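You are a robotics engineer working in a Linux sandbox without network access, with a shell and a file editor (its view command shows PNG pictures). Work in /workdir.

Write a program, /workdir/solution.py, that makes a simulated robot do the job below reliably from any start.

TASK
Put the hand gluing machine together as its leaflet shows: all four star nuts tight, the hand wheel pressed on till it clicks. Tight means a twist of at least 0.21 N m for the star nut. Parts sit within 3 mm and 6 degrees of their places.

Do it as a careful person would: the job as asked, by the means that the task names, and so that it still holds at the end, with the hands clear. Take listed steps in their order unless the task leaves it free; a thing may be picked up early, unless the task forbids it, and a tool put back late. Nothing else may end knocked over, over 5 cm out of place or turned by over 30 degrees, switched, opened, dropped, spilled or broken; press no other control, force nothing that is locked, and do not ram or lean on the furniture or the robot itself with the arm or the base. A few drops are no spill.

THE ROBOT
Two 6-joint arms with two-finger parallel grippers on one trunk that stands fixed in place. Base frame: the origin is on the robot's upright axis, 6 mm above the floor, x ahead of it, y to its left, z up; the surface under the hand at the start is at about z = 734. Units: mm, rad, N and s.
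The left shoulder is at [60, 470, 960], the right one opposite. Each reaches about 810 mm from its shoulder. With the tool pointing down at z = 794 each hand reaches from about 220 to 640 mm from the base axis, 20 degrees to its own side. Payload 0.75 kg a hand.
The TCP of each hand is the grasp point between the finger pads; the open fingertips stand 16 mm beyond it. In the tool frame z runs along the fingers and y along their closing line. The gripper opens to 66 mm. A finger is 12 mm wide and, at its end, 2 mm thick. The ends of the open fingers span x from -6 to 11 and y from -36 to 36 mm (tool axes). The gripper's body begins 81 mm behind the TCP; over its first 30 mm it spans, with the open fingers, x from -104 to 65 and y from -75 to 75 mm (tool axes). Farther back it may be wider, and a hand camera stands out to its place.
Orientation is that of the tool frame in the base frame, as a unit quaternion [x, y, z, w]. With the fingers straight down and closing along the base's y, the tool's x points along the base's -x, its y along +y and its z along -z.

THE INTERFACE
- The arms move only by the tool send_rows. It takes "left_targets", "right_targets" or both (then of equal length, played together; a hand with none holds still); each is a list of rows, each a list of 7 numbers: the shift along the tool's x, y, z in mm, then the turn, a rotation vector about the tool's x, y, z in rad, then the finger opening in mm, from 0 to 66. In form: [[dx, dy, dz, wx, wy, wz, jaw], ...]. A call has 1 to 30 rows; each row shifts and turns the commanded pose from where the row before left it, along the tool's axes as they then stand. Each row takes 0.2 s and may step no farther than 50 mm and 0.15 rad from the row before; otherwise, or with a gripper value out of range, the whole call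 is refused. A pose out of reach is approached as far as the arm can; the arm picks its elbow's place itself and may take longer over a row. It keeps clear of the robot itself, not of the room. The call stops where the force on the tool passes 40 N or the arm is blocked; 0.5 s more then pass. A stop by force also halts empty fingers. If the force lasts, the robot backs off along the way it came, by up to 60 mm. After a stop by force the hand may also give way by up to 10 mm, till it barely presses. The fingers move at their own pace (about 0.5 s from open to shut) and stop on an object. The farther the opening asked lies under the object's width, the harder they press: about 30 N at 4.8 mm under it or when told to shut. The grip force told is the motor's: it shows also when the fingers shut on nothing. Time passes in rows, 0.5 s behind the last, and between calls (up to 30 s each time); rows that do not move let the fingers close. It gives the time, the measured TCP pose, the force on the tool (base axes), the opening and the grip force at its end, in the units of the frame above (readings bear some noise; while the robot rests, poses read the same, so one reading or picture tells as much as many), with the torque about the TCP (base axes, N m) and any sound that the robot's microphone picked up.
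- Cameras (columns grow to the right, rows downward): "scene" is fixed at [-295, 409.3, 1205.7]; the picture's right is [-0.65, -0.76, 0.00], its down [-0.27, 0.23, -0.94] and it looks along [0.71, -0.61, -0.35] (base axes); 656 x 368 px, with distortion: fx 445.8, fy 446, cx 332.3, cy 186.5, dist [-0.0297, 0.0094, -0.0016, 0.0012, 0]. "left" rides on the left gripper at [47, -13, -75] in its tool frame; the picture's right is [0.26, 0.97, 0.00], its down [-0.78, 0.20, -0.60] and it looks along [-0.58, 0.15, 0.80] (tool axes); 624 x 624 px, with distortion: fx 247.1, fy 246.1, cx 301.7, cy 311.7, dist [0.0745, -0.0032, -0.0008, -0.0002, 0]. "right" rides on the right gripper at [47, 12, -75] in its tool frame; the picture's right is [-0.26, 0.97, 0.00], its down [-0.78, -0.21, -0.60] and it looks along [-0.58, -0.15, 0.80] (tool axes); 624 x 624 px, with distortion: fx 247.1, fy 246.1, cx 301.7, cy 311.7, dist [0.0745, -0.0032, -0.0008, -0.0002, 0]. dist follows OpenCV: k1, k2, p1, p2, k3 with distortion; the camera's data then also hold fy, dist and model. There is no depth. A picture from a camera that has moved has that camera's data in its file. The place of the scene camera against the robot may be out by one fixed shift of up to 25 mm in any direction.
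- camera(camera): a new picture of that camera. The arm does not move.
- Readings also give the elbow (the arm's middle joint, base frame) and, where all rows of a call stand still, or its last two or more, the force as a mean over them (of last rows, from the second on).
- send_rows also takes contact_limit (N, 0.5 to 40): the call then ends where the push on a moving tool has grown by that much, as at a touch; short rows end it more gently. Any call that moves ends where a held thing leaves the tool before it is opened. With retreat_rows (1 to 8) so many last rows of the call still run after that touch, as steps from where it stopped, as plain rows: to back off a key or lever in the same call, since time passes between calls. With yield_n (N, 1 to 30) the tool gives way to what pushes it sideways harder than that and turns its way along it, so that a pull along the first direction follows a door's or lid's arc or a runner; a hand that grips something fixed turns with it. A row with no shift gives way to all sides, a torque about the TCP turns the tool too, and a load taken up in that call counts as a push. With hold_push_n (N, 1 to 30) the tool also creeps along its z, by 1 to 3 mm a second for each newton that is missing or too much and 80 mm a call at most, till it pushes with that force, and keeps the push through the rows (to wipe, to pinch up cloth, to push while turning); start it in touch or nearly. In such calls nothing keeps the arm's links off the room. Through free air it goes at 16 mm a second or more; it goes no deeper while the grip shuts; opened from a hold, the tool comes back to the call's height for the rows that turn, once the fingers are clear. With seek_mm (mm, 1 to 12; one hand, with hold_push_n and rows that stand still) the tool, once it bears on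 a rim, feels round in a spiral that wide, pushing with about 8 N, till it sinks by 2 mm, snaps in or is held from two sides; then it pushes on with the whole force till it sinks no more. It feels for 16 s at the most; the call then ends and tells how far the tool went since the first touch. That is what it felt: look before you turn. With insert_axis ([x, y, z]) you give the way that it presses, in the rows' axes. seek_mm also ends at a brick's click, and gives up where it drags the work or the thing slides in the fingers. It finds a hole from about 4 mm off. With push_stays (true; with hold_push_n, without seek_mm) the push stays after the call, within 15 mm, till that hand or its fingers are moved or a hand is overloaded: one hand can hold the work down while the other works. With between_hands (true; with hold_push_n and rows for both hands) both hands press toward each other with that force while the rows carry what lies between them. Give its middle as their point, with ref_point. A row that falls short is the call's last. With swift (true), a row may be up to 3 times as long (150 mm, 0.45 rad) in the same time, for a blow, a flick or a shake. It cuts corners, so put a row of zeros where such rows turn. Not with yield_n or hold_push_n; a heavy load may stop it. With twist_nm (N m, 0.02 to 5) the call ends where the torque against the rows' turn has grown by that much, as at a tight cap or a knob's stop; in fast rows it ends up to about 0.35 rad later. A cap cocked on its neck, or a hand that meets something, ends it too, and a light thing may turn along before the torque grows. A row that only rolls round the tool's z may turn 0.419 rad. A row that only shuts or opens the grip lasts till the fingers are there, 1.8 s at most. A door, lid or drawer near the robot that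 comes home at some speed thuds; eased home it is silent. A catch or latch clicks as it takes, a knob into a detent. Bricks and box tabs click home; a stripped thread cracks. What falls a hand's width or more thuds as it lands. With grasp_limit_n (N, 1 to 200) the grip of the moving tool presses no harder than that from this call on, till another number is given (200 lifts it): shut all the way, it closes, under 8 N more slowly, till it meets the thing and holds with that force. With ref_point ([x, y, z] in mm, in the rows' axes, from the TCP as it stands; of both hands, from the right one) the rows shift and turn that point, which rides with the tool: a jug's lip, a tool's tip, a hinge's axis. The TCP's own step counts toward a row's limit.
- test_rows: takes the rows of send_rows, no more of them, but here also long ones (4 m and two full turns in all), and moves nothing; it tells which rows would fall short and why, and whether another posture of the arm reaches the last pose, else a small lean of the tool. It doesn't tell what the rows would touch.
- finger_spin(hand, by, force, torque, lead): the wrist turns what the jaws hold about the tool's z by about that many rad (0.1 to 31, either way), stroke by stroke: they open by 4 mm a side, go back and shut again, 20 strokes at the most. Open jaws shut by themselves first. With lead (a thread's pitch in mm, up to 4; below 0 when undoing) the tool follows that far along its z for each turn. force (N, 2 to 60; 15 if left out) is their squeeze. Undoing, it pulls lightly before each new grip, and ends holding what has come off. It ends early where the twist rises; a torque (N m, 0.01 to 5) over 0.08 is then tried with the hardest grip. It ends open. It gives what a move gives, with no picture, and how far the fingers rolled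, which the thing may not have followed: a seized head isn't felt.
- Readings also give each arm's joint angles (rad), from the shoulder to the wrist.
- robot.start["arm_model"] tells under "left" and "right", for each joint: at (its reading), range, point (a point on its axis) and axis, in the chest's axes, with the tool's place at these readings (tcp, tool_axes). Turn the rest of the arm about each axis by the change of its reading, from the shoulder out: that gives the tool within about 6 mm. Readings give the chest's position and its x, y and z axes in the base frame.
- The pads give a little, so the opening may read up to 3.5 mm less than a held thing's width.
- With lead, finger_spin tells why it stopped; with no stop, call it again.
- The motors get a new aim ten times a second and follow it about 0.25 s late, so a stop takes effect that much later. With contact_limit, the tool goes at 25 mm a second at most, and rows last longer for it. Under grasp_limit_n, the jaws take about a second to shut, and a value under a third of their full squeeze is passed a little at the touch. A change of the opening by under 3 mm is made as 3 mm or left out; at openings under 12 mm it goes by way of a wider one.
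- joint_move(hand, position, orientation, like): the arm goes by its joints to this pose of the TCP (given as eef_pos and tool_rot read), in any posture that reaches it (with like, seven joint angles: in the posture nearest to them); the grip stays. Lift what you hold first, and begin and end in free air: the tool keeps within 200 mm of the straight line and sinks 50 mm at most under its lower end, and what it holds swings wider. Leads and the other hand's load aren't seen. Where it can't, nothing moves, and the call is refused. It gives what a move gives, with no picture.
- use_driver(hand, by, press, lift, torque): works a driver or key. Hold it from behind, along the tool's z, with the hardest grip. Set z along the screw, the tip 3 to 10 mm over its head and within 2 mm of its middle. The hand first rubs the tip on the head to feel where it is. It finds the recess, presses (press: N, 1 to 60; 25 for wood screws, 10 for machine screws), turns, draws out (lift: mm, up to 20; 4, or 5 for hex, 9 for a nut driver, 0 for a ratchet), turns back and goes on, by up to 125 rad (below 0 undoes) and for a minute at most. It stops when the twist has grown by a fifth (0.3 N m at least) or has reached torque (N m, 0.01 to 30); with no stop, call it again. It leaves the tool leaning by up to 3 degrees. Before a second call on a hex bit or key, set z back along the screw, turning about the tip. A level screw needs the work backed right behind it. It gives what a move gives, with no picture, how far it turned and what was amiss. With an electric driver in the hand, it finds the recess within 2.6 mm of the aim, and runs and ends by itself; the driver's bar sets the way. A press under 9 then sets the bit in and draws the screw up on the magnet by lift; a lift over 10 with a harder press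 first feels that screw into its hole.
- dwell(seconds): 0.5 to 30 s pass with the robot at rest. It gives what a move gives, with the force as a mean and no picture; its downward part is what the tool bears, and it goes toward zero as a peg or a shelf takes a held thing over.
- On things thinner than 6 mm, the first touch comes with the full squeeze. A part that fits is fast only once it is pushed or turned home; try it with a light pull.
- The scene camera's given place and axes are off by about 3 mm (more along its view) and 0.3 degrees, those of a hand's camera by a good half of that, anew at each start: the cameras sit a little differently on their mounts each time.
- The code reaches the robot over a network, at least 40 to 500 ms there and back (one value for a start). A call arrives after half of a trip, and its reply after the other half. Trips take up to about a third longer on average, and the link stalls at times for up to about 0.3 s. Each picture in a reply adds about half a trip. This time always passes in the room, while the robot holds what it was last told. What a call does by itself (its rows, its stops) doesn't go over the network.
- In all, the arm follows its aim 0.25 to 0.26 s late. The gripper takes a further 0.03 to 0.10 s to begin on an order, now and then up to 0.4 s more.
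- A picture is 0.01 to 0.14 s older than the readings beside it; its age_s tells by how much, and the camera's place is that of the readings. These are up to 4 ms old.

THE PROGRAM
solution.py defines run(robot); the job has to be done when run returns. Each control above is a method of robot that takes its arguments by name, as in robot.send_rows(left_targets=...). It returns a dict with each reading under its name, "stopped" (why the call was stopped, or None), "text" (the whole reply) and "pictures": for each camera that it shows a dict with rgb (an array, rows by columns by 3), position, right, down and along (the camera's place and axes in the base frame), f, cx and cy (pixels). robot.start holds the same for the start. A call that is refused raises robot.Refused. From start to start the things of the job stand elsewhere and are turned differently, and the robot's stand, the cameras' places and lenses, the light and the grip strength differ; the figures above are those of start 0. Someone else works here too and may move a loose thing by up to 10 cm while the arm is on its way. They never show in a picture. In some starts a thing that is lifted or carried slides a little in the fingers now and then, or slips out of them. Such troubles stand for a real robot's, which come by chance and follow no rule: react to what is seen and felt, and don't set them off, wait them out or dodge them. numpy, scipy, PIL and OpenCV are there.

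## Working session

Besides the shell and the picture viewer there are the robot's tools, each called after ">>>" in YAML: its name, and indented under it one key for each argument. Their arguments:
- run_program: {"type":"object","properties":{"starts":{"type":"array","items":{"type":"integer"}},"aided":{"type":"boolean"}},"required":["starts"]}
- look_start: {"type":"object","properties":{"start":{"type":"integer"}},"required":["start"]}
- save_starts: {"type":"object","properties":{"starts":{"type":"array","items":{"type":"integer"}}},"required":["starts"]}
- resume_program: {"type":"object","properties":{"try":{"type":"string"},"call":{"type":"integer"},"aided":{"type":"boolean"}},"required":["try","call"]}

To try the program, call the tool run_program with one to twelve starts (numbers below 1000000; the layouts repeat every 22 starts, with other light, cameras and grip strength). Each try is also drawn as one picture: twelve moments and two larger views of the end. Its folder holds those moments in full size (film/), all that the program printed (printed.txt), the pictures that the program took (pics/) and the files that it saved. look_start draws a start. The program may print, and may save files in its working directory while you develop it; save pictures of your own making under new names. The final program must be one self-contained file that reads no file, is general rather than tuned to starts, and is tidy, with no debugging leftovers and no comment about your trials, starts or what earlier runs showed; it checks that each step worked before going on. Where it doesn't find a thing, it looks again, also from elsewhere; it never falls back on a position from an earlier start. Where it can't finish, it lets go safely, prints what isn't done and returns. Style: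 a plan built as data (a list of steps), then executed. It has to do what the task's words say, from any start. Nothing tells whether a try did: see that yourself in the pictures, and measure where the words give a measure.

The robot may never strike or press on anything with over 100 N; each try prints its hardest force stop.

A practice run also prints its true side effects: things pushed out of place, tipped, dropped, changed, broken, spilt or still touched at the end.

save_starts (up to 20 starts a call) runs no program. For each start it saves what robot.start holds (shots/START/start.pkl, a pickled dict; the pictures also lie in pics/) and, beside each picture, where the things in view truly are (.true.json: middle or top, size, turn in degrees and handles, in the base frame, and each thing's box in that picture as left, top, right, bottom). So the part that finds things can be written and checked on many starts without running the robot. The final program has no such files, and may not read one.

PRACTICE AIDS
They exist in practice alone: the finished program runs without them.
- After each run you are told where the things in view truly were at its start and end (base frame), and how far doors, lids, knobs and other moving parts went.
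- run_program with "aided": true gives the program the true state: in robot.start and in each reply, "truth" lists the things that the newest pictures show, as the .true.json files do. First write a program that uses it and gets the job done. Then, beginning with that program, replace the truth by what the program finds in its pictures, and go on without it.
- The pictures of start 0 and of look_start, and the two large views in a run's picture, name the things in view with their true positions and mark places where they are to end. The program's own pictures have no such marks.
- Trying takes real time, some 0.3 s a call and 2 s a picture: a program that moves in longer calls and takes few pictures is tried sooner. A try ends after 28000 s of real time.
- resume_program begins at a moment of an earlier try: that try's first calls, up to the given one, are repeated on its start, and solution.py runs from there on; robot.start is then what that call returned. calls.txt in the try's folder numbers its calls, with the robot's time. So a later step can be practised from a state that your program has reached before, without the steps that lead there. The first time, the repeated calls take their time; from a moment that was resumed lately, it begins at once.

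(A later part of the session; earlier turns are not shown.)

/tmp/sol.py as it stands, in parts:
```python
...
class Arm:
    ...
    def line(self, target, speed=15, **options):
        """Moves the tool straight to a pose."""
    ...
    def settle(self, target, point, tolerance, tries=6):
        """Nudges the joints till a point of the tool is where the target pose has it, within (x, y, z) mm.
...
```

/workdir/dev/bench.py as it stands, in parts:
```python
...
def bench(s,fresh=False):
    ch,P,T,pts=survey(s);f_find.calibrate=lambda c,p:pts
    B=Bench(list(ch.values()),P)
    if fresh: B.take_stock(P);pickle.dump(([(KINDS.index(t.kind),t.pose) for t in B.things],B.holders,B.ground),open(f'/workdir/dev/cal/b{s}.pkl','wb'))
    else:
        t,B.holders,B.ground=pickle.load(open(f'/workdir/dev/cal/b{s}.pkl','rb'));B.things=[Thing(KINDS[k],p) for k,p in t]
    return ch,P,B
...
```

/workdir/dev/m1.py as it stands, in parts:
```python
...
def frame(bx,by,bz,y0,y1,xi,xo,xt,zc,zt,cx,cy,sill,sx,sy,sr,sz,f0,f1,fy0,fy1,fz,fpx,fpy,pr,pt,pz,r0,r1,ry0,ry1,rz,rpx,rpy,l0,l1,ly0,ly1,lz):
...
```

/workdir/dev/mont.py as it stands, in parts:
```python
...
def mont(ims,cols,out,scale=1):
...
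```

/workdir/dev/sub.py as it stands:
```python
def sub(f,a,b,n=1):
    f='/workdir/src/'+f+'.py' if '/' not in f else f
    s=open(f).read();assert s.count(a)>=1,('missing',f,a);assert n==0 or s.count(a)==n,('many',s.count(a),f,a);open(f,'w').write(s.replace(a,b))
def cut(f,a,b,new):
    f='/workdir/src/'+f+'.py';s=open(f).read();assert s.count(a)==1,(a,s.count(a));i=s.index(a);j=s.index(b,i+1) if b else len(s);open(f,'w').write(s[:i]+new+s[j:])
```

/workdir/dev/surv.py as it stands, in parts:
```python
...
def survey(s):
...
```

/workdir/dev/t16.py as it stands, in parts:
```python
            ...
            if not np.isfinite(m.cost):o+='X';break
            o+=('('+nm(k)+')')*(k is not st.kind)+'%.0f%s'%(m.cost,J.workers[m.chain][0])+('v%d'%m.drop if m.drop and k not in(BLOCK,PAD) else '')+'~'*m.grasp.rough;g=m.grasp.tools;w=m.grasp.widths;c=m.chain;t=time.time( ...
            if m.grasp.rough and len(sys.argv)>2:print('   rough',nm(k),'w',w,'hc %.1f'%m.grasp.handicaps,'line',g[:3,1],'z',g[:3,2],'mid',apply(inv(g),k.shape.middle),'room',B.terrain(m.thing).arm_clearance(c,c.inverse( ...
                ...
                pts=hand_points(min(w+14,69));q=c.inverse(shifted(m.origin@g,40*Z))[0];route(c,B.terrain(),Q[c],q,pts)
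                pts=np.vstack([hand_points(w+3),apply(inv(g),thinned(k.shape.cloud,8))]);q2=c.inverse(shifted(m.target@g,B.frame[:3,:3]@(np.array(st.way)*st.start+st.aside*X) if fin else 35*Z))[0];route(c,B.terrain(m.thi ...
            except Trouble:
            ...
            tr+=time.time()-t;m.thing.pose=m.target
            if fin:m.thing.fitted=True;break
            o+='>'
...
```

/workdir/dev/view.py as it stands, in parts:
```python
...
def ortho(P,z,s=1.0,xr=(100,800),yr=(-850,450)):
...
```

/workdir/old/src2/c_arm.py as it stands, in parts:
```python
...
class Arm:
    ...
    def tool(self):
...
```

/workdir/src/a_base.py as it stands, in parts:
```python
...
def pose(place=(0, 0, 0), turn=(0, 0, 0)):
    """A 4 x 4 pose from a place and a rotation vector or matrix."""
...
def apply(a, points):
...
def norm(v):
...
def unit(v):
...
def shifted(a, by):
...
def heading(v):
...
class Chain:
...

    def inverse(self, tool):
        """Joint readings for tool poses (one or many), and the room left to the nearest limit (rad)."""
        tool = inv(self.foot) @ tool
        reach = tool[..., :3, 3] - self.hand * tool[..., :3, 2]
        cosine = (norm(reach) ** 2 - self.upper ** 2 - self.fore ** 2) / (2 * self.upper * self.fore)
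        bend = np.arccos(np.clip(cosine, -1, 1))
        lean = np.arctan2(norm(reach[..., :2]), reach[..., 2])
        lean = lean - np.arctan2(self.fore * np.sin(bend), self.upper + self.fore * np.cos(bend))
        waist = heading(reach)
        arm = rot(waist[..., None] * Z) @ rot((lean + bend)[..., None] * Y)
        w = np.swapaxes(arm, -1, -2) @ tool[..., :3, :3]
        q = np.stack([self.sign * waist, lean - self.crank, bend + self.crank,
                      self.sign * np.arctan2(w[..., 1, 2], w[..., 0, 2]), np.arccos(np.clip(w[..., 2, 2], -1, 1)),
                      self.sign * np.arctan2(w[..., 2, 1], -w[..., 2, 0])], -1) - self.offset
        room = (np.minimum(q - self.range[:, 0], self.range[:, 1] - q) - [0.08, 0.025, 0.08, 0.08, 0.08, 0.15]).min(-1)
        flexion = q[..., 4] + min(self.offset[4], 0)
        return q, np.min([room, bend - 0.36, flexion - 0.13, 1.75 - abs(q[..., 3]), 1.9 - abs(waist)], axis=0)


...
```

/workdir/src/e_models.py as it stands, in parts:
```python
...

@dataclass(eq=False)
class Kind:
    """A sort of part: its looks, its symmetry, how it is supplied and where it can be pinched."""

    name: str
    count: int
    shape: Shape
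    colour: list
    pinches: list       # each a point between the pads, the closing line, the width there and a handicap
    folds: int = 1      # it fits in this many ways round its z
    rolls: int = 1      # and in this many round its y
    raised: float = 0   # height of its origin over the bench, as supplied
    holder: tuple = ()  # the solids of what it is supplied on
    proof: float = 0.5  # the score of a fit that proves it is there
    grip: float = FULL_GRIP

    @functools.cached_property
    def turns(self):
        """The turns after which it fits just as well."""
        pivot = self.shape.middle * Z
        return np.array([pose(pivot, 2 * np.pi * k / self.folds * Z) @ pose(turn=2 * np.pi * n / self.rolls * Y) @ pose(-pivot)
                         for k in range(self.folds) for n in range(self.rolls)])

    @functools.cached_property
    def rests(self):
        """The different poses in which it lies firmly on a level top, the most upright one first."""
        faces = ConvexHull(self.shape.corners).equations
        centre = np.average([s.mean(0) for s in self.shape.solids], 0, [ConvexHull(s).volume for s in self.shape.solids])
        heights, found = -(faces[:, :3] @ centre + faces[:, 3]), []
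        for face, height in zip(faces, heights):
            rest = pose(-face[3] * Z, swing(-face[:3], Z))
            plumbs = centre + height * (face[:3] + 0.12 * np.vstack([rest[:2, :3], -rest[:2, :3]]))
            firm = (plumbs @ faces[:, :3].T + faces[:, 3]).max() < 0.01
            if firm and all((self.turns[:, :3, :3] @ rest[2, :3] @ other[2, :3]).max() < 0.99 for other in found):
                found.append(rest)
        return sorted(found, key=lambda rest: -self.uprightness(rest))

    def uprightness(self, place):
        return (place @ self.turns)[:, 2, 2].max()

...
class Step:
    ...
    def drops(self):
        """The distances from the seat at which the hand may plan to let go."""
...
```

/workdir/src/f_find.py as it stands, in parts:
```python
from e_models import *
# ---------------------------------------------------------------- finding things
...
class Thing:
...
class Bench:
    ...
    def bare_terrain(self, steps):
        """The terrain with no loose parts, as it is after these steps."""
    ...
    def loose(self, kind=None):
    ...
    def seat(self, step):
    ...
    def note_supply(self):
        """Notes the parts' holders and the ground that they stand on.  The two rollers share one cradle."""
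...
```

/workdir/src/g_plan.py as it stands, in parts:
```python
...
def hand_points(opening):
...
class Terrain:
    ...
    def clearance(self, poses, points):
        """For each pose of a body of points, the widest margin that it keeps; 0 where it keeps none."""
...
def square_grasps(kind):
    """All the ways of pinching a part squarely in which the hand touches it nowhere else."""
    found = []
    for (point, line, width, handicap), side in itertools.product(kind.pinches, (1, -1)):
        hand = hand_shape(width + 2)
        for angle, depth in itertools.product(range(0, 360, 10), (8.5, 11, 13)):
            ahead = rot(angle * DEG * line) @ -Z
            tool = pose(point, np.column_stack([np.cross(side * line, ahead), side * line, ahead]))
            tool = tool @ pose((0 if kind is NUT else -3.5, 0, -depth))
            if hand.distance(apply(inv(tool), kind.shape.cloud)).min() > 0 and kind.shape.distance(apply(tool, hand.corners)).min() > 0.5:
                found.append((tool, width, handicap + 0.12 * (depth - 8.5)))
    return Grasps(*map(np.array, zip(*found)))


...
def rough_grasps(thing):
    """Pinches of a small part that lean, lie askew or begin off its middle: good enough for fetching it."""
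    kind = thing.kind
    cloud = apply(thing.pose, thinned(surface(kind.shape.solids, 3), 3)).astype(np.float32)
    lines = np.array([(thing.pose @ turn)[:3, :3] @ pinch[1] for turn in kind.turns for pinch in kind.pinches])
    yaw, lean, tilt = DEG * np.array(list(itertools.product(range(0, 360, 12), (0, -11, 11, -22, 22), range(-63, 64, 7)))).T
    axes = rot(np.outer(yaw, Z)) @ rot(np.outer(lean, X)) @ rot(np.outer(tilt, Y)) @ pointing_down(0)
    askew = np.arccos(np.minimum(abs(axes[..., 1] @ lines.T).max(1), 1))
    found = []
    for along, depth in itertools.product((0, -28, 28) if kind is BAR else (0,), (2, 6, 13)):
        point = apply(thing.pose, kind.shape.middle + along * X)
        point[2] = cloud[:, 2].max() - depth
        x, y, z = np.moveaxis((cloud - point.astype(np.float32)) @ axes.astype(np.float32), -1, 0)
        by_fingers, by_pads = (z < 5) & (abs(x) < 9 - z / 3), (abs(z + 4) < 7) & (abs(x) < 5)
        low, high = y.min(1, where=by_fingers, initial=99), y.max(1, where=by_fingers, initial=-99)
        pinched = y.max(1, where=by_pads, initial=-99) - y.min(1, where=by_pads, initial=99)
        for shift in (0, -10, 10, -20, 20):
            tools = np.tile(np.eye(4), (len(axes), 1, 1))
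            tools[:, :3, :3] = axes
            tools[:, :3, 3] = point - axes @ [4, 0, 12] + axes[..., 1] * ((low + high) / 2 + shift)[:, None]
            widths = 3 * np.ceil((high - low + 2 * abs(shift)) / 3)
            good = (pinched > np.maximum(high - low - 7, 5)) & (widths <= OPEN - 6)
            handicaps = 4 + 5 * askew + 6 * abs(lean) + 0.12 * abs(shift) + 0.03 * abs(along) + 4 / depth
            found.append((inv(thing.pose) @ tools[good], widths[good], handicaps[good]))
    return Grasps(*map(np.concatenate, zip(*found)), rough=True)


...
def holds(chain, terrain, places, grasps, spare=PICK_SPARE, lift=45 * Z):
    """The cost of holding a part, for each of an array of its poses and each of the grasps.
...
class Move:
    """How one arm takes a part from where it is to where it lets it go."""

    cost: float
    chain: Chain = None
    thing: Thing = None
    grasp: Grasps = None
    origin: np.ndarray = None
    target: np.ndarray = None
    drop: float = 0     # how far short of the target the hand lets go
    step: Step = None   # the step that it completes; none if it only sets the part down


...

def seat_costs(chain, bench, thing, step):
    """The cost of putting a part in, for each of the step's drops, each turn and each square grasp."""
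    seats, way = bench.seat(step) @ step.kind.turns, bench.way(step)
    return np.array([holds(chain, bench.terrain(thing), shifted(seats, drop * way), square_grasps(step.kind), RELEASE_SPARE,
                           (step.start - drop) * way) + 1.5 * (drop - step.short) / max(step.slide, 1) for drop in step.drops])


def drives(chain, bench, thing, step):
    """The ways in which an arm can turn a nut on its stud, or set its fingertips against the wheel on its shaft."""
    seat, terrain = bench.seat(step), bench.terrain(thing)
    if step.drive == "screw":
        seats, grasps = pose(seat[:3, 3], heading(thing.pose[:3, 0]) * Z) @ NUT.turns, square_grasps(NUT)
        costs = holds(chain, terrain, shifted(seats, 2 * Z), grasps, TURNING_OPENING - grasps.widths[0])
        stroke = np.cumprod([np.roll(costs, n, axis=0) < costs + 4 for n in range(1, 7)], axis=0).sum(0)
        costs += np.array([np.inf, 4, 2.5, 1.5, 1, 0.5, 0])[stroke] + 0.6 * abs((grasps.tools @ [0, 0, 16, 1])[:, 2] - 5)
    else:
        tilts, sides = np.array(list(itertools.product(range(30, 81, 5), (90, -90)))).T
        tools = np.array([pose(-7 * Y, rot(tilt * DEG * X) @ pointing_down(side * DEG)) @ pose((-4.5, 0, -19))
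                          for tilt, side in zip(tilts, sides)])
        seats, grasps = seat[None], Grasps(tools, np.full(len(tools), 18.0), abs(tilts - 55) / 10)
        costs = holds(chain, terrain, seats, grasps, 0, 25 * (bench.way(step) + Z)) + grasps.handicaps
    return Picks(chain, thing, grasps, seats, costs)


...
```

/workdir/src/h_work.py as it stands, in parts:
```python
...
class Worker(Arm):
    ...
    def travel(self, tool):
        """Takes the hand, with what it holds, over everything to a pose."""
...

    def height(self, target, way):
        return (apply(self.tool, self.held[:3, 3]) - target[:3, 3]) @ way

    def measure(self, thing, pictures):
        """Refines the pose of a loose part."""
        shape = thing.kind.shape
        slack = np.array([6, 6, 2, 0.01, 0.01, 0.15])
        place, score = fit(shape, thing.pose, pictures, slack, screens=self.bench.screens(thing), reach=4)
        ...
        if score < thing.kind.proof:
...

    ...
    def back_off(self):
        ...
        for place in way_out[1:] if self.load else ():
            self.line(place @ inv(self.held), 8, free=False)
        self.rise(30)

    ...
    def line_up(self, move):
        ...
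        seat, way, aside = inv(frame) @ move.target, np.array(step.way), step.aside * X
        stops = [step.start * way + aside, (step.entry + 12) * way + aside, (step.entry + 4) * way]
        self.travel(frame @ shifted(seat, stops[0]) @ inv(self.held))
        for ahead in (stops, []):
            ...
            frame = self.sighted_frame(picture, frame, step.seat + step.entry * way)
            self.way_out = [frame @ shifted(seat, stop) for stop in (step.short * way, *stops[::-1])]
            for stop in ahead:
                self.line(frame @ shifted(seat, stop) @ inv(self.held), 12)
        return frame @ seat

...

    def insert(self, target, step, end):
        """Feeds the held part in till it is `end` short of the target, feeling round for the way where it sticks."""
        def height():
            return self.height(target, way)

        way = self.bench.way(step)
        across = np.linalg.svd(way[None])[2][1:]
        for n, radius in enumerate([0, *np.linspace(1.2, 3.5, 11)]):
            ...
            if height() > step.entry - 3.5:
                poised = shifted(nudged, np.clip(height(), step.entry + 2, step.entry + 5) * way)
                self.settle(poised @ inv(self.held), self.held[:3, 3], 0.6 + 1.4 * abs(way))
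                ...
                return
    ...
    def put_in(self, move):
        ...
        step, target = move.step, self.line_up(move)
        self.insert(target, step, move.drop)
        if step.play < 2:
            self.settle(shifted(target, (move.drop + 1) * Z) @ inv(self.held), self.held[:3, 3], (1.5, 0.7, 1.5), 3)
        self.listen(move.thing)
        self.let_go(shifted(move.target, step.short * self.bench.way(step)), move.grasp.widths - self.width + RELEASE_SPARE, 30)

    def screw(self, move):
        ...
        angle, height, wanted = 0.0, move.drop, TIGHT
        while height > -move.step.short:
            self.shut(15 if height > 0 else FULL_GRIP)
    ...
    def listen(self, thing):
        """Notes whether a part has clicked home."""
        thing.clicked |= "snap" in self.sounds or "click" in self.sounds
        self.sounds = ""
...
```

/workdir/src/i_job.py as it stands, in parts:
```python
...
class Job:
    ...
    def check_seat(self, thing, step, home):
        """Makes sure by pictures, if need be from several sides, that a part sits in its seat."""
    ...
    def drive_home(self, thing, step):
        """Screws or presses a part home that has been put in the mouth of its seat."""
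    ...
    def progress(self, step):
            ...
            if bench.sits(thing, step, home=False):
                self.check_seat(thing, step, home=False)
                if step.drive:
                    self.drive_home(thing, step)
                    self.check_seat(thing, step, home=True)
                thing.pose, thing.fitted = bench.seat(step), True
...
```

```bash
cd /workdir/dev; cat > /tmp/e.py <<'EOF'
from sub import *
sub('/workdir/dev/bench.py','B.things=[Thing(KINDS[k],p) for k,p in t]','B.things=[Thing(KINDS[k],p) for k,p in t];B.note_supply()')
sub('i_job','''                if step.drive:
                    self.drive_home(thing, step)
''','''                if step.drive and not thing.clicked:
                    self.drive_home(thing, step)
''')
sub('i_job','''                self.check_seat(thing, step, home=False)
''','''                self.check_seat(thing, step, home=thing.clicked)
''')
sub('h_work','''thing.clicked |= "snap" in self.sounds or "click" in self.sounds''','''thing.clicked |= thing.kind is WHEEL and ("snap" in self.sounds or "click" in self.sounds)''')
sub('h_work','"""Notes whether a part has clicked home."""','"""Notes whether the wheel has clicked home."""')
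sub('/workdir/dev/t16.py','''            if fin:m.thing.fitted=True;break''','''            if fin and st.drive:
                d=min((drives(c,B,m.thing,st) for c in ch.values()),key=COST);o+='/%.0f%s'%(d.cost,J.workers[d.chain][0])+'!'*int(d.cost>4.5)
            if fin:m.thing.fitted=True;break''')
EOF
PYTHONPATH=. python /tmp/e.py; export OMP_NUM_THREADS=1; python t16.py "range(0,22,2)" > /tmp/o1 2>&1 & python t16.py "range(1,22,2)" > /tmp/o2 2>&1; wait; sort -n /tmp/o1 /tmp/o2
```

```text
0 16s(4) blo:5r blo:5l>1r pad:6r spr:2l>1r bar:2l>2r bar:4l>2r
1 18s(5) blo:4l>3r rol:8rv6 blo:4l>1r pad:4l>3r spr:26l~>2r bar:2l>2r nut:2lv8/5l! com:61r>60l>60l>60l>60l>60l>60l>60l>
2 9s(3) blo:3r>1r bar:5l>2r
3 16s(5) blo:5l blo:5l>2r blo:4l>1r pad:4l>3r pad:13r~>3r spr:3l>2r spr:4l>1r bar:3l>2r bar:3l>2r nut:6rv8/1r
4 16s(4) blo:3l>2r blo:6r blo:4l>1r blo:10r~>1r spr:13r~>1r bar:3l>2r bar:5l>2r nut:1l>1rv8/1r
5 13s(4) blo:4l>1r blo:6l>1r pad:5r>3r bar:3l>2r bar:6r
6 15s(4) blo:3l>2r blo:4l>2r blo:4l>2r blo:4l>1r pad:6l pad:13r~>3r spr:5l spr:2l>1r bar:3l>2r nut:1rv8/6r!
7 13s(4) blo:2l>2r blo:5r blo:4l>1r pad:3l>3r spr:2l>1r bar:2l>2r nut:1l>1rv8/1r
8 10s(4) blo:4r>1r blo:5r>1r pad:9r bar:2l>2r bar:3l>2r
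9 13s(4) tro:4r>3r blo:3l>1r blo:5l>2r pad:3l>3r bar:3l>2r bar:5l>2r
10 10s(3) blo:3r>1r bar:10l>2r
11 9s(3) blo:6r bar:3l>2r
12 13s(5) blo:5l blo:2l>2r blo:3l>2r blo:3l>1r pad:4l>3r bar:2l>2r nut:1rv8/5l! nut:2l>1rv8/1r com:5rv7 pla:5r
13 18s(6) blo:2l>2r rol:6rv6 blo:6l blo:3l>1r pad:25r~>3r spr:2l>1r bar:6l>2r nut:2lv8/6l! nut:12l~>1rv8/1r com:61r>60r>60r>60r>60r>60r>60r>60r> pla:5l
14 11s(4) blo:3r>1r bar:4l>2r whe:3r>1rv4/4r
15 14s(4) blo:6r blo:10r~>1r pad:5r>3r pad:11r~>3r bar:4l>2r bar:4l>2r
16 13s(4) tro:10r>3r blo:5r spr:3l>1r bar:5r bar:13l~>2r
17 12s(4) pad:5r pad:5r bar:14l~>2r
18 12s(4) tro:5r pad:7r bar:7l>2r whe:7r~>1rv4/5r!
19 13s(5) blo:4r>1r blo:4r>1r pad:5l>3r bar:2l>2r bar:2l>2r nut:1l>1rv8/1r whe:2r>1rv4/4r
20 10s(4) pad:5r pad:5r bar:4l>2r
21 13s(4) rol:5r bar:7l>2r bar:X
```

```bash
cd /workdir/dev; cat > t25.py <<'EOF'
from bench import *
from i_job import *
st=next(s for s in PLAN if s.kind is COMB)
for s in (1,13,12):
    ch,P,B=bench(s);T=B.bare_terrain(PLAN[:PLAN.index(st)]);seat=B.seat(st);print(s,'frame',B.frame[:3,3],heading(B.frame[:3,0])/DEG,'seat',seat[:3,3])
    for h,c in ch.items():
        G=square_grasps(COMB);tools=shifted(seat,7*Z)@G.tools;q,room=c.inverse(tools);ql,rl=c.inverse(shifted(tools,58*Z))
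        cl=np.array([T.clearance(t[None],hand_points(w+8))[0] for t,w in zip(tools,G.widths)])
        o=np.argsort(-np.where(cl>0,np.minimum(room,rl)-norm(tools[:,:3,3]-c.hand*tools[:,:3,2]-c.shoulder)/1e4,-9))[:4]
        for i in o:print('  ',h,'w',G.widths[i],'z',np.round(G.tools[i,:3,2],2)*10,'x',G.tools[i,:3,0],'p',G.tools[i,:3,3],'room %.2f %.2f'%(room[i],rl[i]),'cl',cl[i],'q',q[i],'reach %.0f of %.0f'%(norm(tools[i,:3,3]-c.hand*tools[i,:3,2]-c.shoulder),c.upper+c.fore))
EOF
OMP_NUM_THREADS=1 python t25.py
```

```text
1 frame [520.2 -54.3 741.4] 9.800034636035894 seat [573.4 -45.1 813.4]
   left w 11.0 z [ 0.  -3.4 -9.4] x [ 0.  -0.9  0.3] p [14.   7.7 23. ] room -0.36 -0.36 cl 3.0 q [0.7 1.3 0.2 0.2 1.4 2.4] reach 679 of 606
   left w 11.0 z [ 0.  -3.4 -9.4] x [ 0.  -0.9  0.3] p [14.   7.7 25.5] room -0.36 -0.36 cl 3.0 q [0.7 1.3 0.2 0.2 1.4 2.4] reach 679 of 606
   left w 11.0 z [ 0.  -3.4 -9.4] x [ 0.  -0.9  0.3] p [14.   7.1 21.1] room -0.36 -0.36 cl 3.0 q [0.7 1.3 0.2 0.2 1.4 2.4] reach 679 of 606
   left w 11.0 z [ 0.  -3.4 -9.4] x [ 0.  -0.9  0.3] p [14.   7.1 23.6] room -0.36 -0.36 cl 3.0 q [0.7 1.3 0.2 0.2 1.4 2.4] reach 680 of 606
   right w 31.2 z [ 3.4  0.  -9.4] x [-0.9  0.  -0.3] p [12.8  0.  27.9] room -0.36 -0.36 cl 2.0 q [ 0.7  1.3  0.2 -0.2  1.4  0.6] reach 624 of 606
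   right w 31.2 z [ 1.7  0.  -9.8] x [1.  0.  0.2] p [ 8.3  0.  24.2] room -0.36 -0.36 cl 3.0 q [ 0.7  1.2  0.2 -0.1  1.6 -2.6] reach 649 of 606
   right w 11.0 z [ 0.   3.4 -9.4] x [0.  0.9 0.3] p [14.  -7.7 23. ] room -0.36 -0.36 cl 3.0 q [0.6 1.3 0.2 0.3 1.6 2. ] reach 649 of 606
   right w 31.2 z [ 1.7  0.  -9.8] x [1.  0.  0.2] p [ 8.6  0.  22.2] room -0.36 -0.36 cl 2.0 q [ 0.7  1.3  0.2 -0.1  1.6 -2.6] reach 649 of 606
13 frame [501.3 -85.2 739.1] 8.480410298480194 seat [554.7 -77.2 811.1]
   left w 11.0 z [ 0.  -3.4 -9.4] x [ 0.  -0.9  0.3] p [14.   7.7 23. ] room -0.36 -0.36 cl 3.0 q [0.8 1.3 0.2 0.2 1.4 2.5] reach 688 of 606
   left w 11.0 z [ 0.  -3.4 -9.4] x [ 0.  -0.9  0.3] p [14.   7.7 25.5] room -0.36 -0.36 cl 3.0 q [0.8 1.3 0.2 0.2 1.4 2.5] reach 688 of 606
   left w 11.0 z [ 0.  -3.4 -9.4] x [ 0.  -0.9  0.3] p [14.   7.1 21.1] room -0.36 -0.36 cl 3.0 q [0.8 1.3 0.2 0.2 1.4 2.5] reach 688 of 606
   left w 11.0 z [ 0.  -3.4 -9.4] x [ 0.  -0.9  0.3] p [14.   7.1 23.6] room -0.36 -0.36 cl 3.0 q [0.8 1.3 0.2 0.2 1.4 2.5] reach 688 of 606
   right w 31.2 z [ 3.4  0.  -9.4] x [-0.9  0.  -0.3] p [12.8  0.  27.9] room 0.09 -0.11 cl 2.0 q [ 0.7  1.   0.6 -0.2  1.2  0.6] reach 589 of 606
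   right w 11.0 z [ 0.   3.4 -9.4] x [0.  0.9 0.3] p [14.  -7.7 23. ] room -0.36 -0.36 cl 3.0 q [0.5 1.3 0.2 0.3 1.6 1.9] reach 614 of 606
   right w 31.2 z [ 1.7  0.  -9.8] x [1.  0.  0.2] p [ 8.3  0.  24.2] room -0.36 -0.36 cl 3.0 q [ 0.7  1.2  0.2 -0.1  1.6 -2.7] reach 614 of 606
   right w 31.2 z [ 1.7  0.  -9.8] x [1.  0.  0.2] p [ 8.6  0.  22.2] room -0.36 -0.36 cl 2.0 q [ 0.7  1.2  0.2 -0.1  1.6 -2.7] reach 614 of 606
12 frame [ 454.  -103.5  738.4] 11.714666057855863 seat [506.9 -92.6 810.4]
   left w 11.0 z [ 0.  -3.4 -9.4] x [ 0.  -0.9  0.3] p [14.   7.7 23. ] room -0.36 -0.36 cl 3.0 q [0.8 1.3 0.2 0.1 1.4 2.6] reach 662 of 606
   left w 11.0 z [ 0.  -3.4 -9.4] x [ 0.  -0.9  0.3] p [14.   7.7 25.5] room -0.36 -0.36 cl 3.0 q [0.8 1.3 0.2 0.1 1.4 2.6] reach 662 of 606
   left w 11.0 z [ 0.  -3.4 -9.4] x [ 0.  -0.9  0.3] p [14.   7.1 21.1] room -0.36 -0.36 cl 3.0 q [0.8 1.3 0.2 0.1 1.4 2.6] reach 662 of 606
   left w 11.0 z [ 0.  -3.4 -9.4] x [ 0.  -0.9  0.3] p [14.   7.1 23.6] room -0.36 -0.36 cl 3.0 q [0.8 1.3 0.2 0.1 1.4 2.6] reach 663 of 606
   right w 31.2 z [ 3.4  0.  -9.4] x [-0.9  0.  -0.3] p [12.8  0.  27.9] room 0.41 0.47 cl 2.0 q [ 0.8  0.8  1.1 -0.2  1.   0.6] reach 542 of 606
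   right w 31.2 z [ 1.7  0.  -9.8] x [1.  0.  0.2] p [ 8.6  0.  22.2] room 0.30 0.22 cl 2.0 q [ 0.7  0.9  0.9 -0.1  1.2 -2.6] reach 567 of 606
   right w 31.2 z [ 1.7  0.  -9.8] x [1.  0.  0.2] p [ 8.3  0.  24.2] room 0.30 0.22 cl 3.0 q [ 0.7  0.9  0.9 -0.1  1.2 -2.6] reach 567 of 606
   right w 31.2 z [ 1.7  0.  -9.8] x [1.  0.  0.2] p [ 9.1  0.  22.3] room 0.30 0.22 cl 2.0 q [ 0.7  0.9  0.9 -0.1  1.2 -2.6] reach 568 of 606
```

View /workdir/dev/leaflet.png

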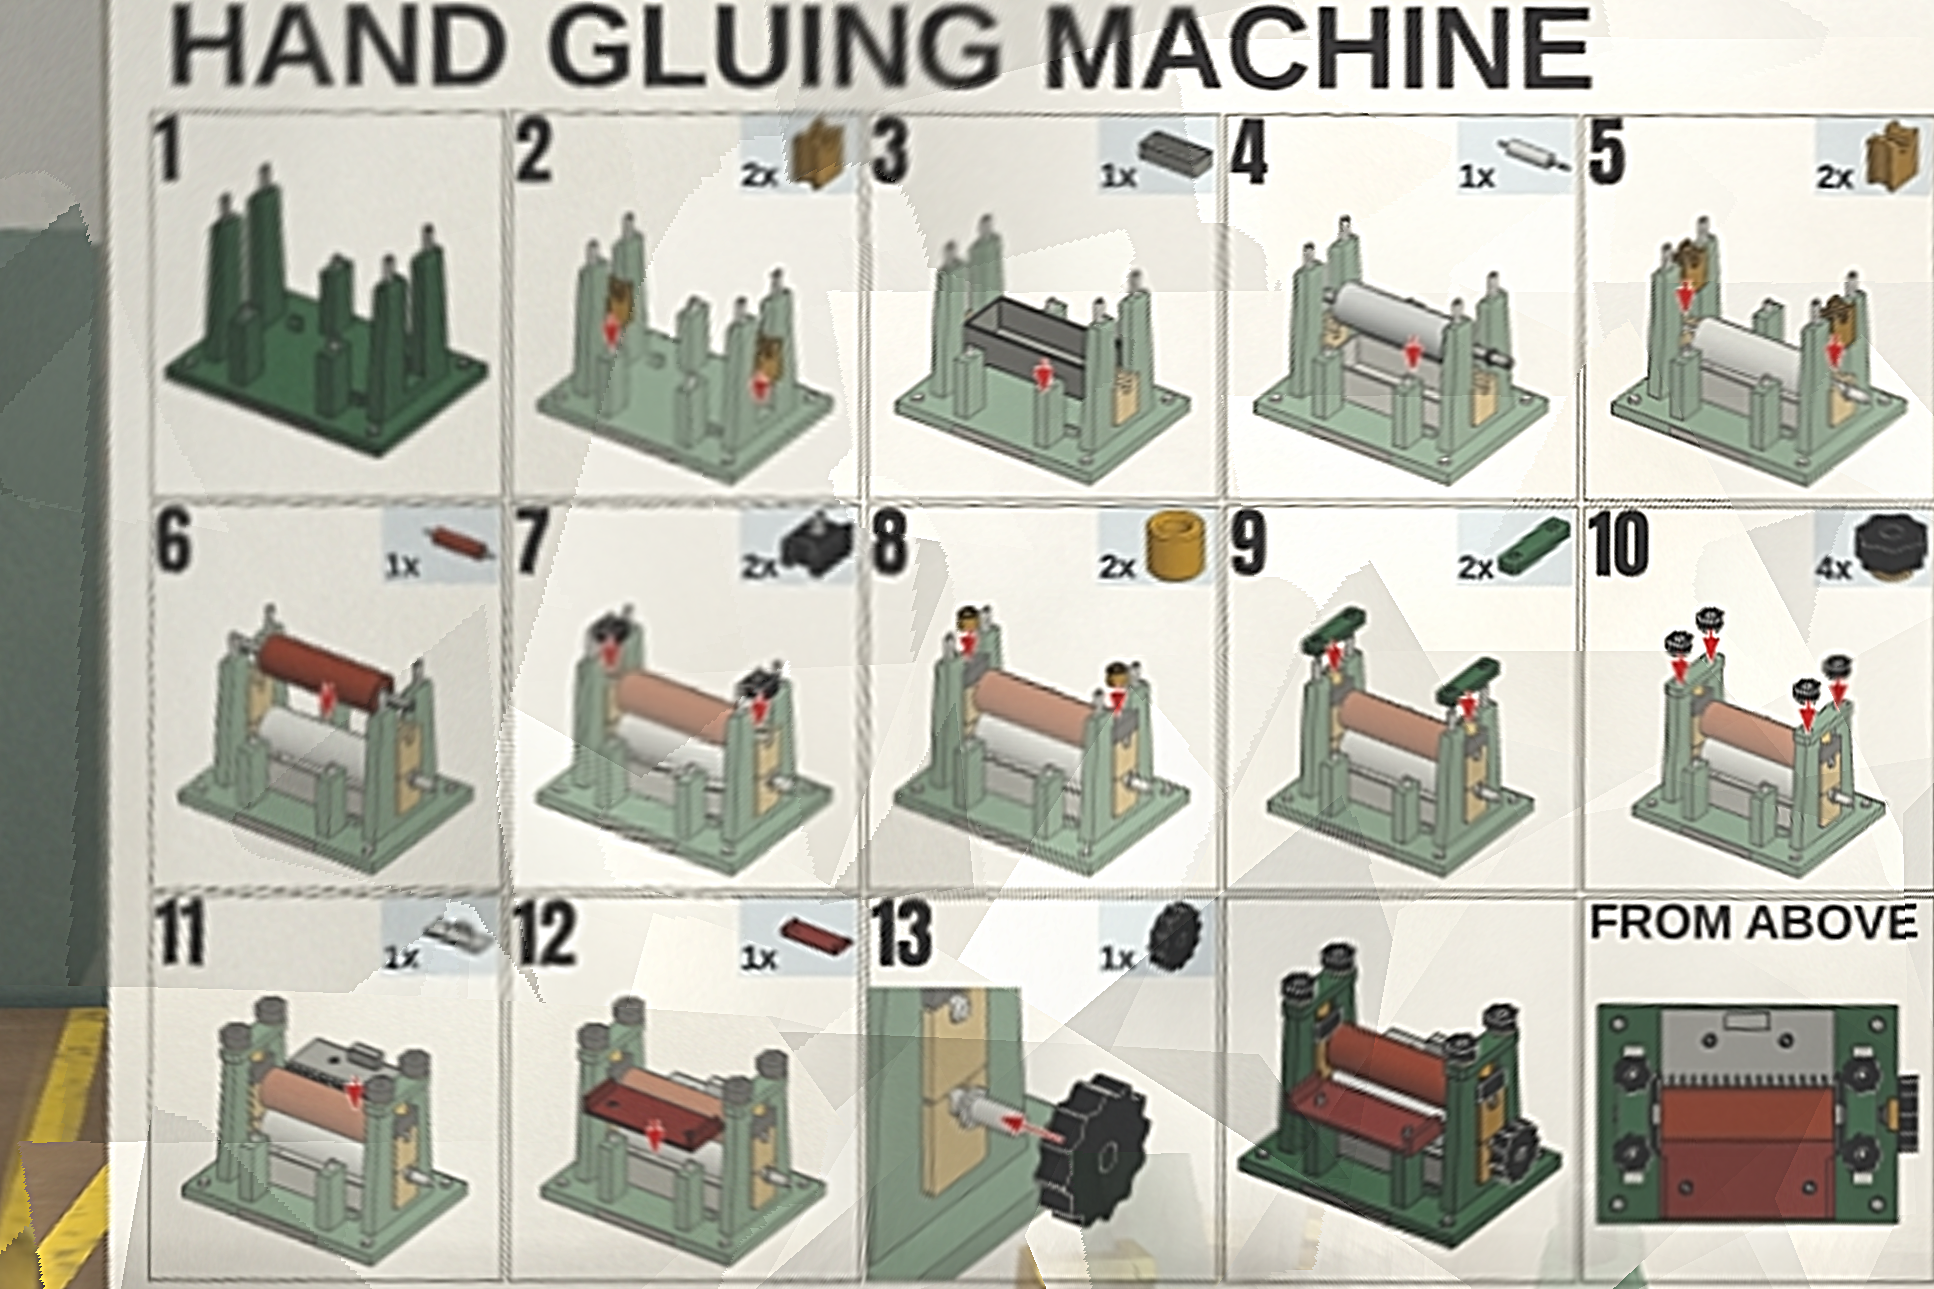

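```bash
cd /workdir/dev; cat > /tmp/e.py <<'EOF'
from sub import *
cut('e_models','@dataclass\nclass Step:',None,'''@dataclass
class Step:
    """One part to be fitted.  Places are in the axes of the machine's frame."""

    where: str
    kind: Kind
    seat: tuple
    entry: float            # how far from its seat the part first meets what guides it
    start: float            # how far from its seat the straight way in begins
    drops: tuple            # how far from its seat the hand may let go; the first is best
    aside: float = 0        # its shift along x while it passes the rollers
    play: float = 2.6       # how far off its seat it may end along y
    shuts_in: bool = False  # from this step on the machine is in the way of parts behind it
    way: tuple = (0, 0, 1)  # the direction that it comes from
    drive: str = ""         # how it is driven home, if it does not slide there by itself

    @property
    def caught(self):
        """Within this distance of the seat the part is safely in its guide."""
        return max(self.drops[0] + 4, min(self.entry - 10, 62))


SIDES = (("left", 84), ("right", -84))
PLAN = [
    *[Step(f"low in the {side} slot", BLOCK, (0, y, 25.2), 117, 152, (0, 10, 20, 30, 40, 50, 60)) for side, y in SIDES],
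    Step("between its locators", TROUGH, (0, 0, 11.4), 8, 88, (0, 4), play=1.4),
    Step("in the lower blocks", STEEL, (0, 0, 58.7), 13, 125, (0, 6)),
    *[Step(f"high in the {side} slot", BLOCK, (0, y, 66.2), 76, 111, (0, 7, 14, 20)) for side, y in SIDES],
    Step("in the upper blocks", RUBBER, (0, 0, 99.7), 13, 84, (0, 6), shuts_in=True),
    *[Step(f"in the {side} slot", PAD, (0, y, 107), 35, 70, (0, 7, 14)) for side, y in SIDES],
    *[Step(f"on the {side} pad", SPRING, (0, y, 125), 9, 52, (0, 3)) for side, y in SIDES],
    *[Step(f"on the {side} studs", BAR, (0, y, 142), 24.5, 40, (0, 6)) for side, y in SIDES],
    *[Step(f"tight on the {end} {side} stud", NUT, (x, y, 152), 14.5, 34, (8.6,), drive="screw")
      for side, y in SIDES for end, x in (("rear", 29), ("front", -29))],
    Step("on the rear pins", COMB, (54, 0, 72), 12, 65, (0, 4, 7, 10, 13, 16, 19, 22, 25), aside=5),
    Step("on the front pins", PLATE, (-54, 0, 72), 12, 65, (0, 4, 7), aside=-5),
    Step("clicked onto the shaft", WHEEL, (0, -117, 58.7), 22, 35, (4,), way=(0, -1, 0), drive="press"),
]
''')
cut('g_plan','def seat_costs(','def drives','''def seat_costs(chain, bench, thing, step):
    """The cost of putting a part in, for each of the step's drops, each turn and each square grasp.

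    A part that comes in from aside may lean till it is nearly there; any other has to come in straight.
    """
    seats, way, terrain = bench.seat(step) @ step.kind.turns, bench.way(step), bench.terrain(thing)
    return np.array([holds(chain, terrain, shifted(seats, drop * way), square_grasps(step.kind), RELEASE_SPARE,
                           max((step.entry + 5 if step.aside else step.start) - drop, 2) * way)
                     + 1.5 * (drop - step.drops[0]) / step.drops[-1] + 0.6 * max(drop + 4 - step.entry, 0) for drop in step.drops])


''')
sub('g_plan','range(0, 360, 10), (8.5, 11, 13))','range(0, 360, 3 if kind is COMB else 10), (8.5, 11, 13))')
sub('a_base','''    def inverse(self, tool):''','''    def leaning(self, tool):
        """The tool's pose, leaned as far as it takes to bring the wrist within the arm's reach."""
        reach, longest = tool[:3, 3] - self.foot[:3, 3], 0.984 * (self.upper + self.fore)
        allowed = np.arccos(np.clip((reach @ reach + self.hand ** 2 - longest ** 2) / (2 * norm(reach) * self.hand), -1, 1))
        lean = max(np.arccos(tool[:3, 2] @ unit(reach)) - allowed, 0)
        return pose(tool[:3, 3], rot(lean * unit(np.cross(tool[:3, 2], reach))) @ tool[:3, :3])

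    def inverse(self, tool):''')
sub('g_plan','''    step: Step = None   # the step that it completes; none if it only sets the part down
''','''    step: Step = None   # the step that it serves; none if it only sets the part down

    @property
    def mouth(self):
        """How far from the target the part has to be lined up."""
        return max(self.step.entry, self.drop - 3.5)
''')
sub('h_work','''(step.entry + 12) * way + aside, (step.entry + 4) * way]
        self.travel(frame @ shifted(seat, stops[0]) @ inv(self.held))''','''max(step.entry + 12, move.mouth + 4) * way + aside, (move.mouth + 4) * way]
        self.travel(self.tool_for(frame @ shifted(seat, stops[0])))''')
sub('h_work','self.line(frame @ shifted(seat, stop) @ inv(self.held), 12)','self.line(self.tool_for(frame @ shifted(seat, stop)), 12)')
sub('h_work','self.line(place @ inv(self.held), 8, free=False)','self.line(self.tool_for(place), 8, free=False)')
sub('h_work','''    def height(self, target, way):''','''    def tool_for(self, place):
        """The tool's pose that has the held part at a pose in free air, or as nearly as the arm reaches."""
        return self.chain.leaning(place @ inv(self.held))

    def height(self, target, way):''')
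sub('h_work','step.short * way','step.drops[0] * way')
sub('h_work','step.short * self','step.drops[0] * self')
sub('h_work','-move.step.short','-move.step.drops[0]')
sub('h_work','''    def insert(self, target, step, end):
        """Feeds the held part in till it is `end` short of the target, feeling round for the way where it sticks."""
        def height():
            return self.height(target, way)

        way = self.bench.way(step)
''','''    def insert(self, move, target):
        """Feeds the held part in till it can be let go, feeling round for the way where it sticks."""
        def height():
            return (apply(self.tool, self.held[:3, 3]) - target[:3, 3]) @ way

        step, way, end = move.step, self.bench.way(move.step), move.drop
''')
cut('h_work','    def height(self, target, way):','    def measure(self','')
sub('h_work','np.clip(height(), step.entry + 2, step.entry + 5)','np.clip(height(), move.mouth + 2, move.mouth + 4)')
sub('h_work','self.insert(target, step, move.drop)','self.insert(move, target)')
sub('h_work','''        if step.play < 2:
            self.settle(shifted(target, (move.drop + 1) * Z) @ inv(self.held), self.held[:3, 3], (1.5, 0.7, 1.5), 3)
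''','''        if step.play < 2 or move.drop > step.entry - 3:
            self.settle(shifted(target, max(move.drop, 1) * Z) @ inv(self.held), self.held[:3, 3], (0.8, 0.7, 1.5), 4)
''')
sub('/workdir/dev/t16.py','q2=c.inverse(shifted(m.target@g,B.frame[:3,:3]@(np.array(st.way)*st.start+st.aside*X) if fin else 35*Z))[0]','q2=c.inverse(c.leaning(shifted(m.target@g,B.frame[:3,:3]@(np.array(st.way)*st.start+st.aside*X) if fin else 35*Z)))[0]')
sub('/workdir/dev/t16.py',"k not in(BLOCK,PAD)","k not in(BLOCK,PAD,NUT,WHEEL)")
EOF
PYTHONPATH=. python /tmp/e.py; export OMP_NUM_THREADS=1; python t16.py "(1,13,12,6)" v
cat > t26.py <<'EOF'
from bench import *
from i_job import *
out=[]
for s in eval(sys.argv[1]):
    ch,P,B=bench(s);print(s,[(k.name,k.count-len(B.loose(k))) for k in KINDS if len(B.loose(k))<k.count],[t.middle for t in B.loose(BAR)])
    o=ortho(P,B.table+8,1.0,(80,720),(-800,400))
    for t in B.things:
        for x,y,z in apply(t.pose,t.kind.shape.cloud):cv2.circle(o,(int(400-y),int(720-x)),0,(255,0,255))
    out.append(o)
mont(out,1,'/tmp/a.png')
EOF
rm -f /tmp/a.png; python t26.py "(18,21)"
```

```text
   rough spr w 42.0 hc 9.3 line [ 0.9  0.3 -0.2] z [ 0.1 -0.8 -0.6] mid [ 8.  10.4 15.5] room [1.]
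1 15s(4) blo:4l>3r rol:8rv6 blo:4l>1r pad:4l>3r spr:26l~>2r bar:2l>2r nut:2l/5l! com:11rv13
   rough pad w 30.0 hc 7.5 line [-0.1  1.   0. ] z [ 0.5  0.  -0.9] mid [  9.4 -10.   22.2] room [1.]
   rough nut w 30.0 hc 6.9 line [-0.4  0.9 -0. ] z [-0.6 -0.3 -0.7] mid [-0.7 -0.3 17.2] room [3.]
13 14s(4) blo:2l>2r rol:6rv6 blo:4l>2r blo:3l>1r pad:25r~>3r spr:2l>1r bar:6l>2r nut:2l/6l! nut:12l~>1r/1r com:9r>8rv10 pla:5l
12 12s(4) blo:5l blo:2l>2r blo:3l>2r blo:3l>1r pad:4l>3r bar:2l>2r nut:1r/5l! nut:2l>1r/1r pla:5r
   rough pad w 9.0 hc 6.0 line [1. 0. 0.] z [ 0.  -0.2 -1. ] mid [ 6.8 -0.  23.2] room [5.]
6 14s(4) blo:3l>2r blo:4l>2r blo:4l>2r blo:4l>1r pad:6l pad:13r~>3r spr:5l spr:2l>1r bar:3l>2r nut:1r/6r!
18 [('stripper comb', 1), ('star nut', 2)] [array([ 545. , -118.8,  748.1]), array([585.8, -44.5, 747.8])]
21 [] [array([ 668.6, -121. ,  755.1]), array([573.9, -56.8, 754.5])]
```

View /tmp/a.png

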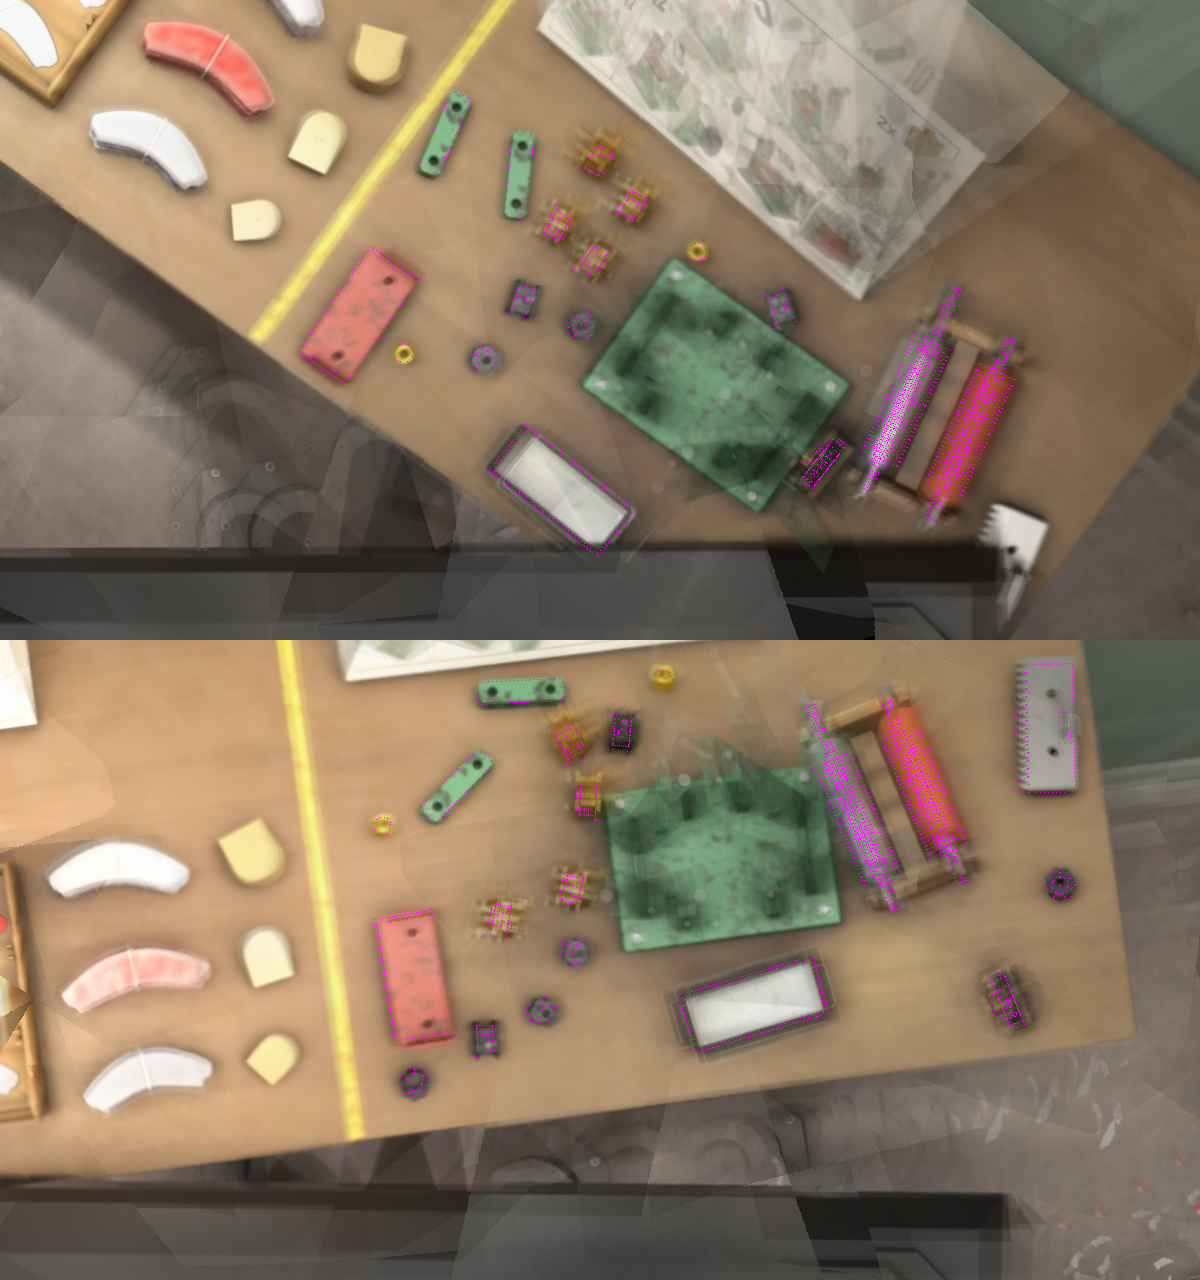

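```bash
cd /workdir/dev; cat > /tmp/e.py <<'EOF'
from sub import *
sub('g_plan','(0, -28, 28) if kind is BAR','(0, -30, 30) if kind is BAR')
sub('g_plan','np.maximum(high - low - 7, 5)','np.maximum(high - low - (13 if kind is BAR else 7), 5)')
EOF
PYTHONPATH=. python /tmp/e.py; export OMP_NUM_THREADS=1; python t16.py "(21,17,16)" v; cat > /tmp/t.py <<'EOF'
from surv import *
ch,P,T,pts=survey(18)
for t in (T.values() if isinstance(T,dict) else T):
    s=str(t)
    if 'nut' in s or 'comb' in s or 'wheel' in s:print(s[:220])
EOF
PYTHONPATH=. python /tmp/t.py; ls ../shots/18 ../shots/18/pics; ls -d ../runs/*start18
```

```text
   rough bar w 48.0 hc 11.8 line [0.8 0.5 0. ] z [ 0.3 -0.4 -0.9] mid [-9.2 16.8 22.3] room [13.]
21 18s(4) rol:5r bar:7l>2r bar:17r~>2r
   rough bar w 39.0 hc 10.9 line [-0.7  0.7  0. ] z [-0.2 -0.3 -0.9] mid [22.4 16.4 22.1] room [20.]
17 12s(4) pad:5r pad:5r bar:14l~>2r
   rough bar w 48.0 hc 9.5 line [-0.7 -0.8  0. ] z [ 0.4 -0.3 -0.9] mid [ 2.7 -2.6 14.5] room [20.]
16 14s(4) tro:10r>3r blo:5r spr:3l>1r bar:5r bar:13l~>2r
../shots/18:
pics
start.pkl

../shots/18/pics:
000_left.json
000_left.png
000_left.true.json
000_right.json
000_right.png
000_right.true.json
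000_scene.json
000_scene.png
000_scene.true.json
../runs/011_start18Traceback (most recent call last):
  File "/tmp/t.py", line 1, in <module>
    from surv import *
  File "/workdir/dev/surv.py", line 2, in <module>
    from d_calib import *
  File "/workdir/src/d_calib.py", line 1, in <module>
    from c_arm import *
  File "/workdir/src/c_arm.py", line 1, in <module>
    from b_geom import *
  File "/workdir/src/b_geom.py", line 1, in <module>
    from a_base import *
  File "/workdir/src/a_base.py", line 13, in <module>
    import cv2
ModuleNotFoundError: No module named 'cv2'
```

```bash
cd /workdir/dev; cp /tmp/t.py t27.py; python t27.py; cat surv.py | head -30
```

```text
{'name': 'stripper comb', 'centre': [145.0, -595.0, 764.0], 'size': [128.0, 57.0, 18.0], 'yaw': -23.0, 'tilt': 0, 'foot_top_z': [755.0, 773.0]}
{'name': 'star nut', 'centre': [391.0, -182.0, 752.0], 'size': [30.0, 29.0, 18.0], 'yaw': -27.0, 'tilt': 0, 'foot_top_z': [743.0, 761.0]}
{'name': 'star nut', 'centre': [357.0, -85.0, 752.0], 'size': [30.0, 29.0, 18.0], 'yaw': -111.0, 'tilt': 0, 'foot_top_z': [743.0, 761.0]}
import sys,glob,time;sys.path[:0]=['/workdir/src']
from d_calib import *
from rec import *
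from mont import mont
np.set_printoptions(suppress=True,precision=1,linewidth=220)
def raw(s):
    R=records(11 if s in(2,18) else 12 if s<11 else 13,s);st=R[0][2]
    ch={h:Chain(st,h) for h in('left','right')};P=[];T={}
    for n,k,r,t in R:
        if n=='camera':
            h=k['camera'];c=ch[h];d=r['pictures'][h];P.append(Picture(d,c,c.inverse(read_camera(d)@inv(c.mount))[0],66));P[-1].id=len(P)-1;P[-1].read=last
            for x in r['truth']:T[tuple(x['centre'])]=x
        else:last=r
    return ch,P,list(T.values())
def survey(s):
    ch,P,T=raw(s);e,pts=pickle.load(open(f'/workdir/dev/cal/{s}.pkl','rb'))
    for c,x in zip(ch.values(),e):c.correct(x)
    for p in P:p.place()
    return ch,P,T,pts
if __name__=='__main__':
    m=np.r_[[1e3]*6,1,1,1,[1e3]*3,1,1,1,[1e3]*3]
    for s in eval(sys.argv[1]):
        ch,P,T=raw(s);t=time.time();pts=calibrate(list(ch.values()),P)
        pickle.dump(([c.errors for c in ch.values()],pts),open(f'/workdir/dev/cal/{s}.pkl','wb'))
        n,med,cnt=calibrate.info
        print(s,'%.0fs'%(time.time()-t),n,'%.2f'%med,np.sort(cnt)[:4],' '.join('%.1f'%v for v in ch['left'].errors*m),'|',' '.join('%.1f'%v for v in ch['right'].errors*m))
```

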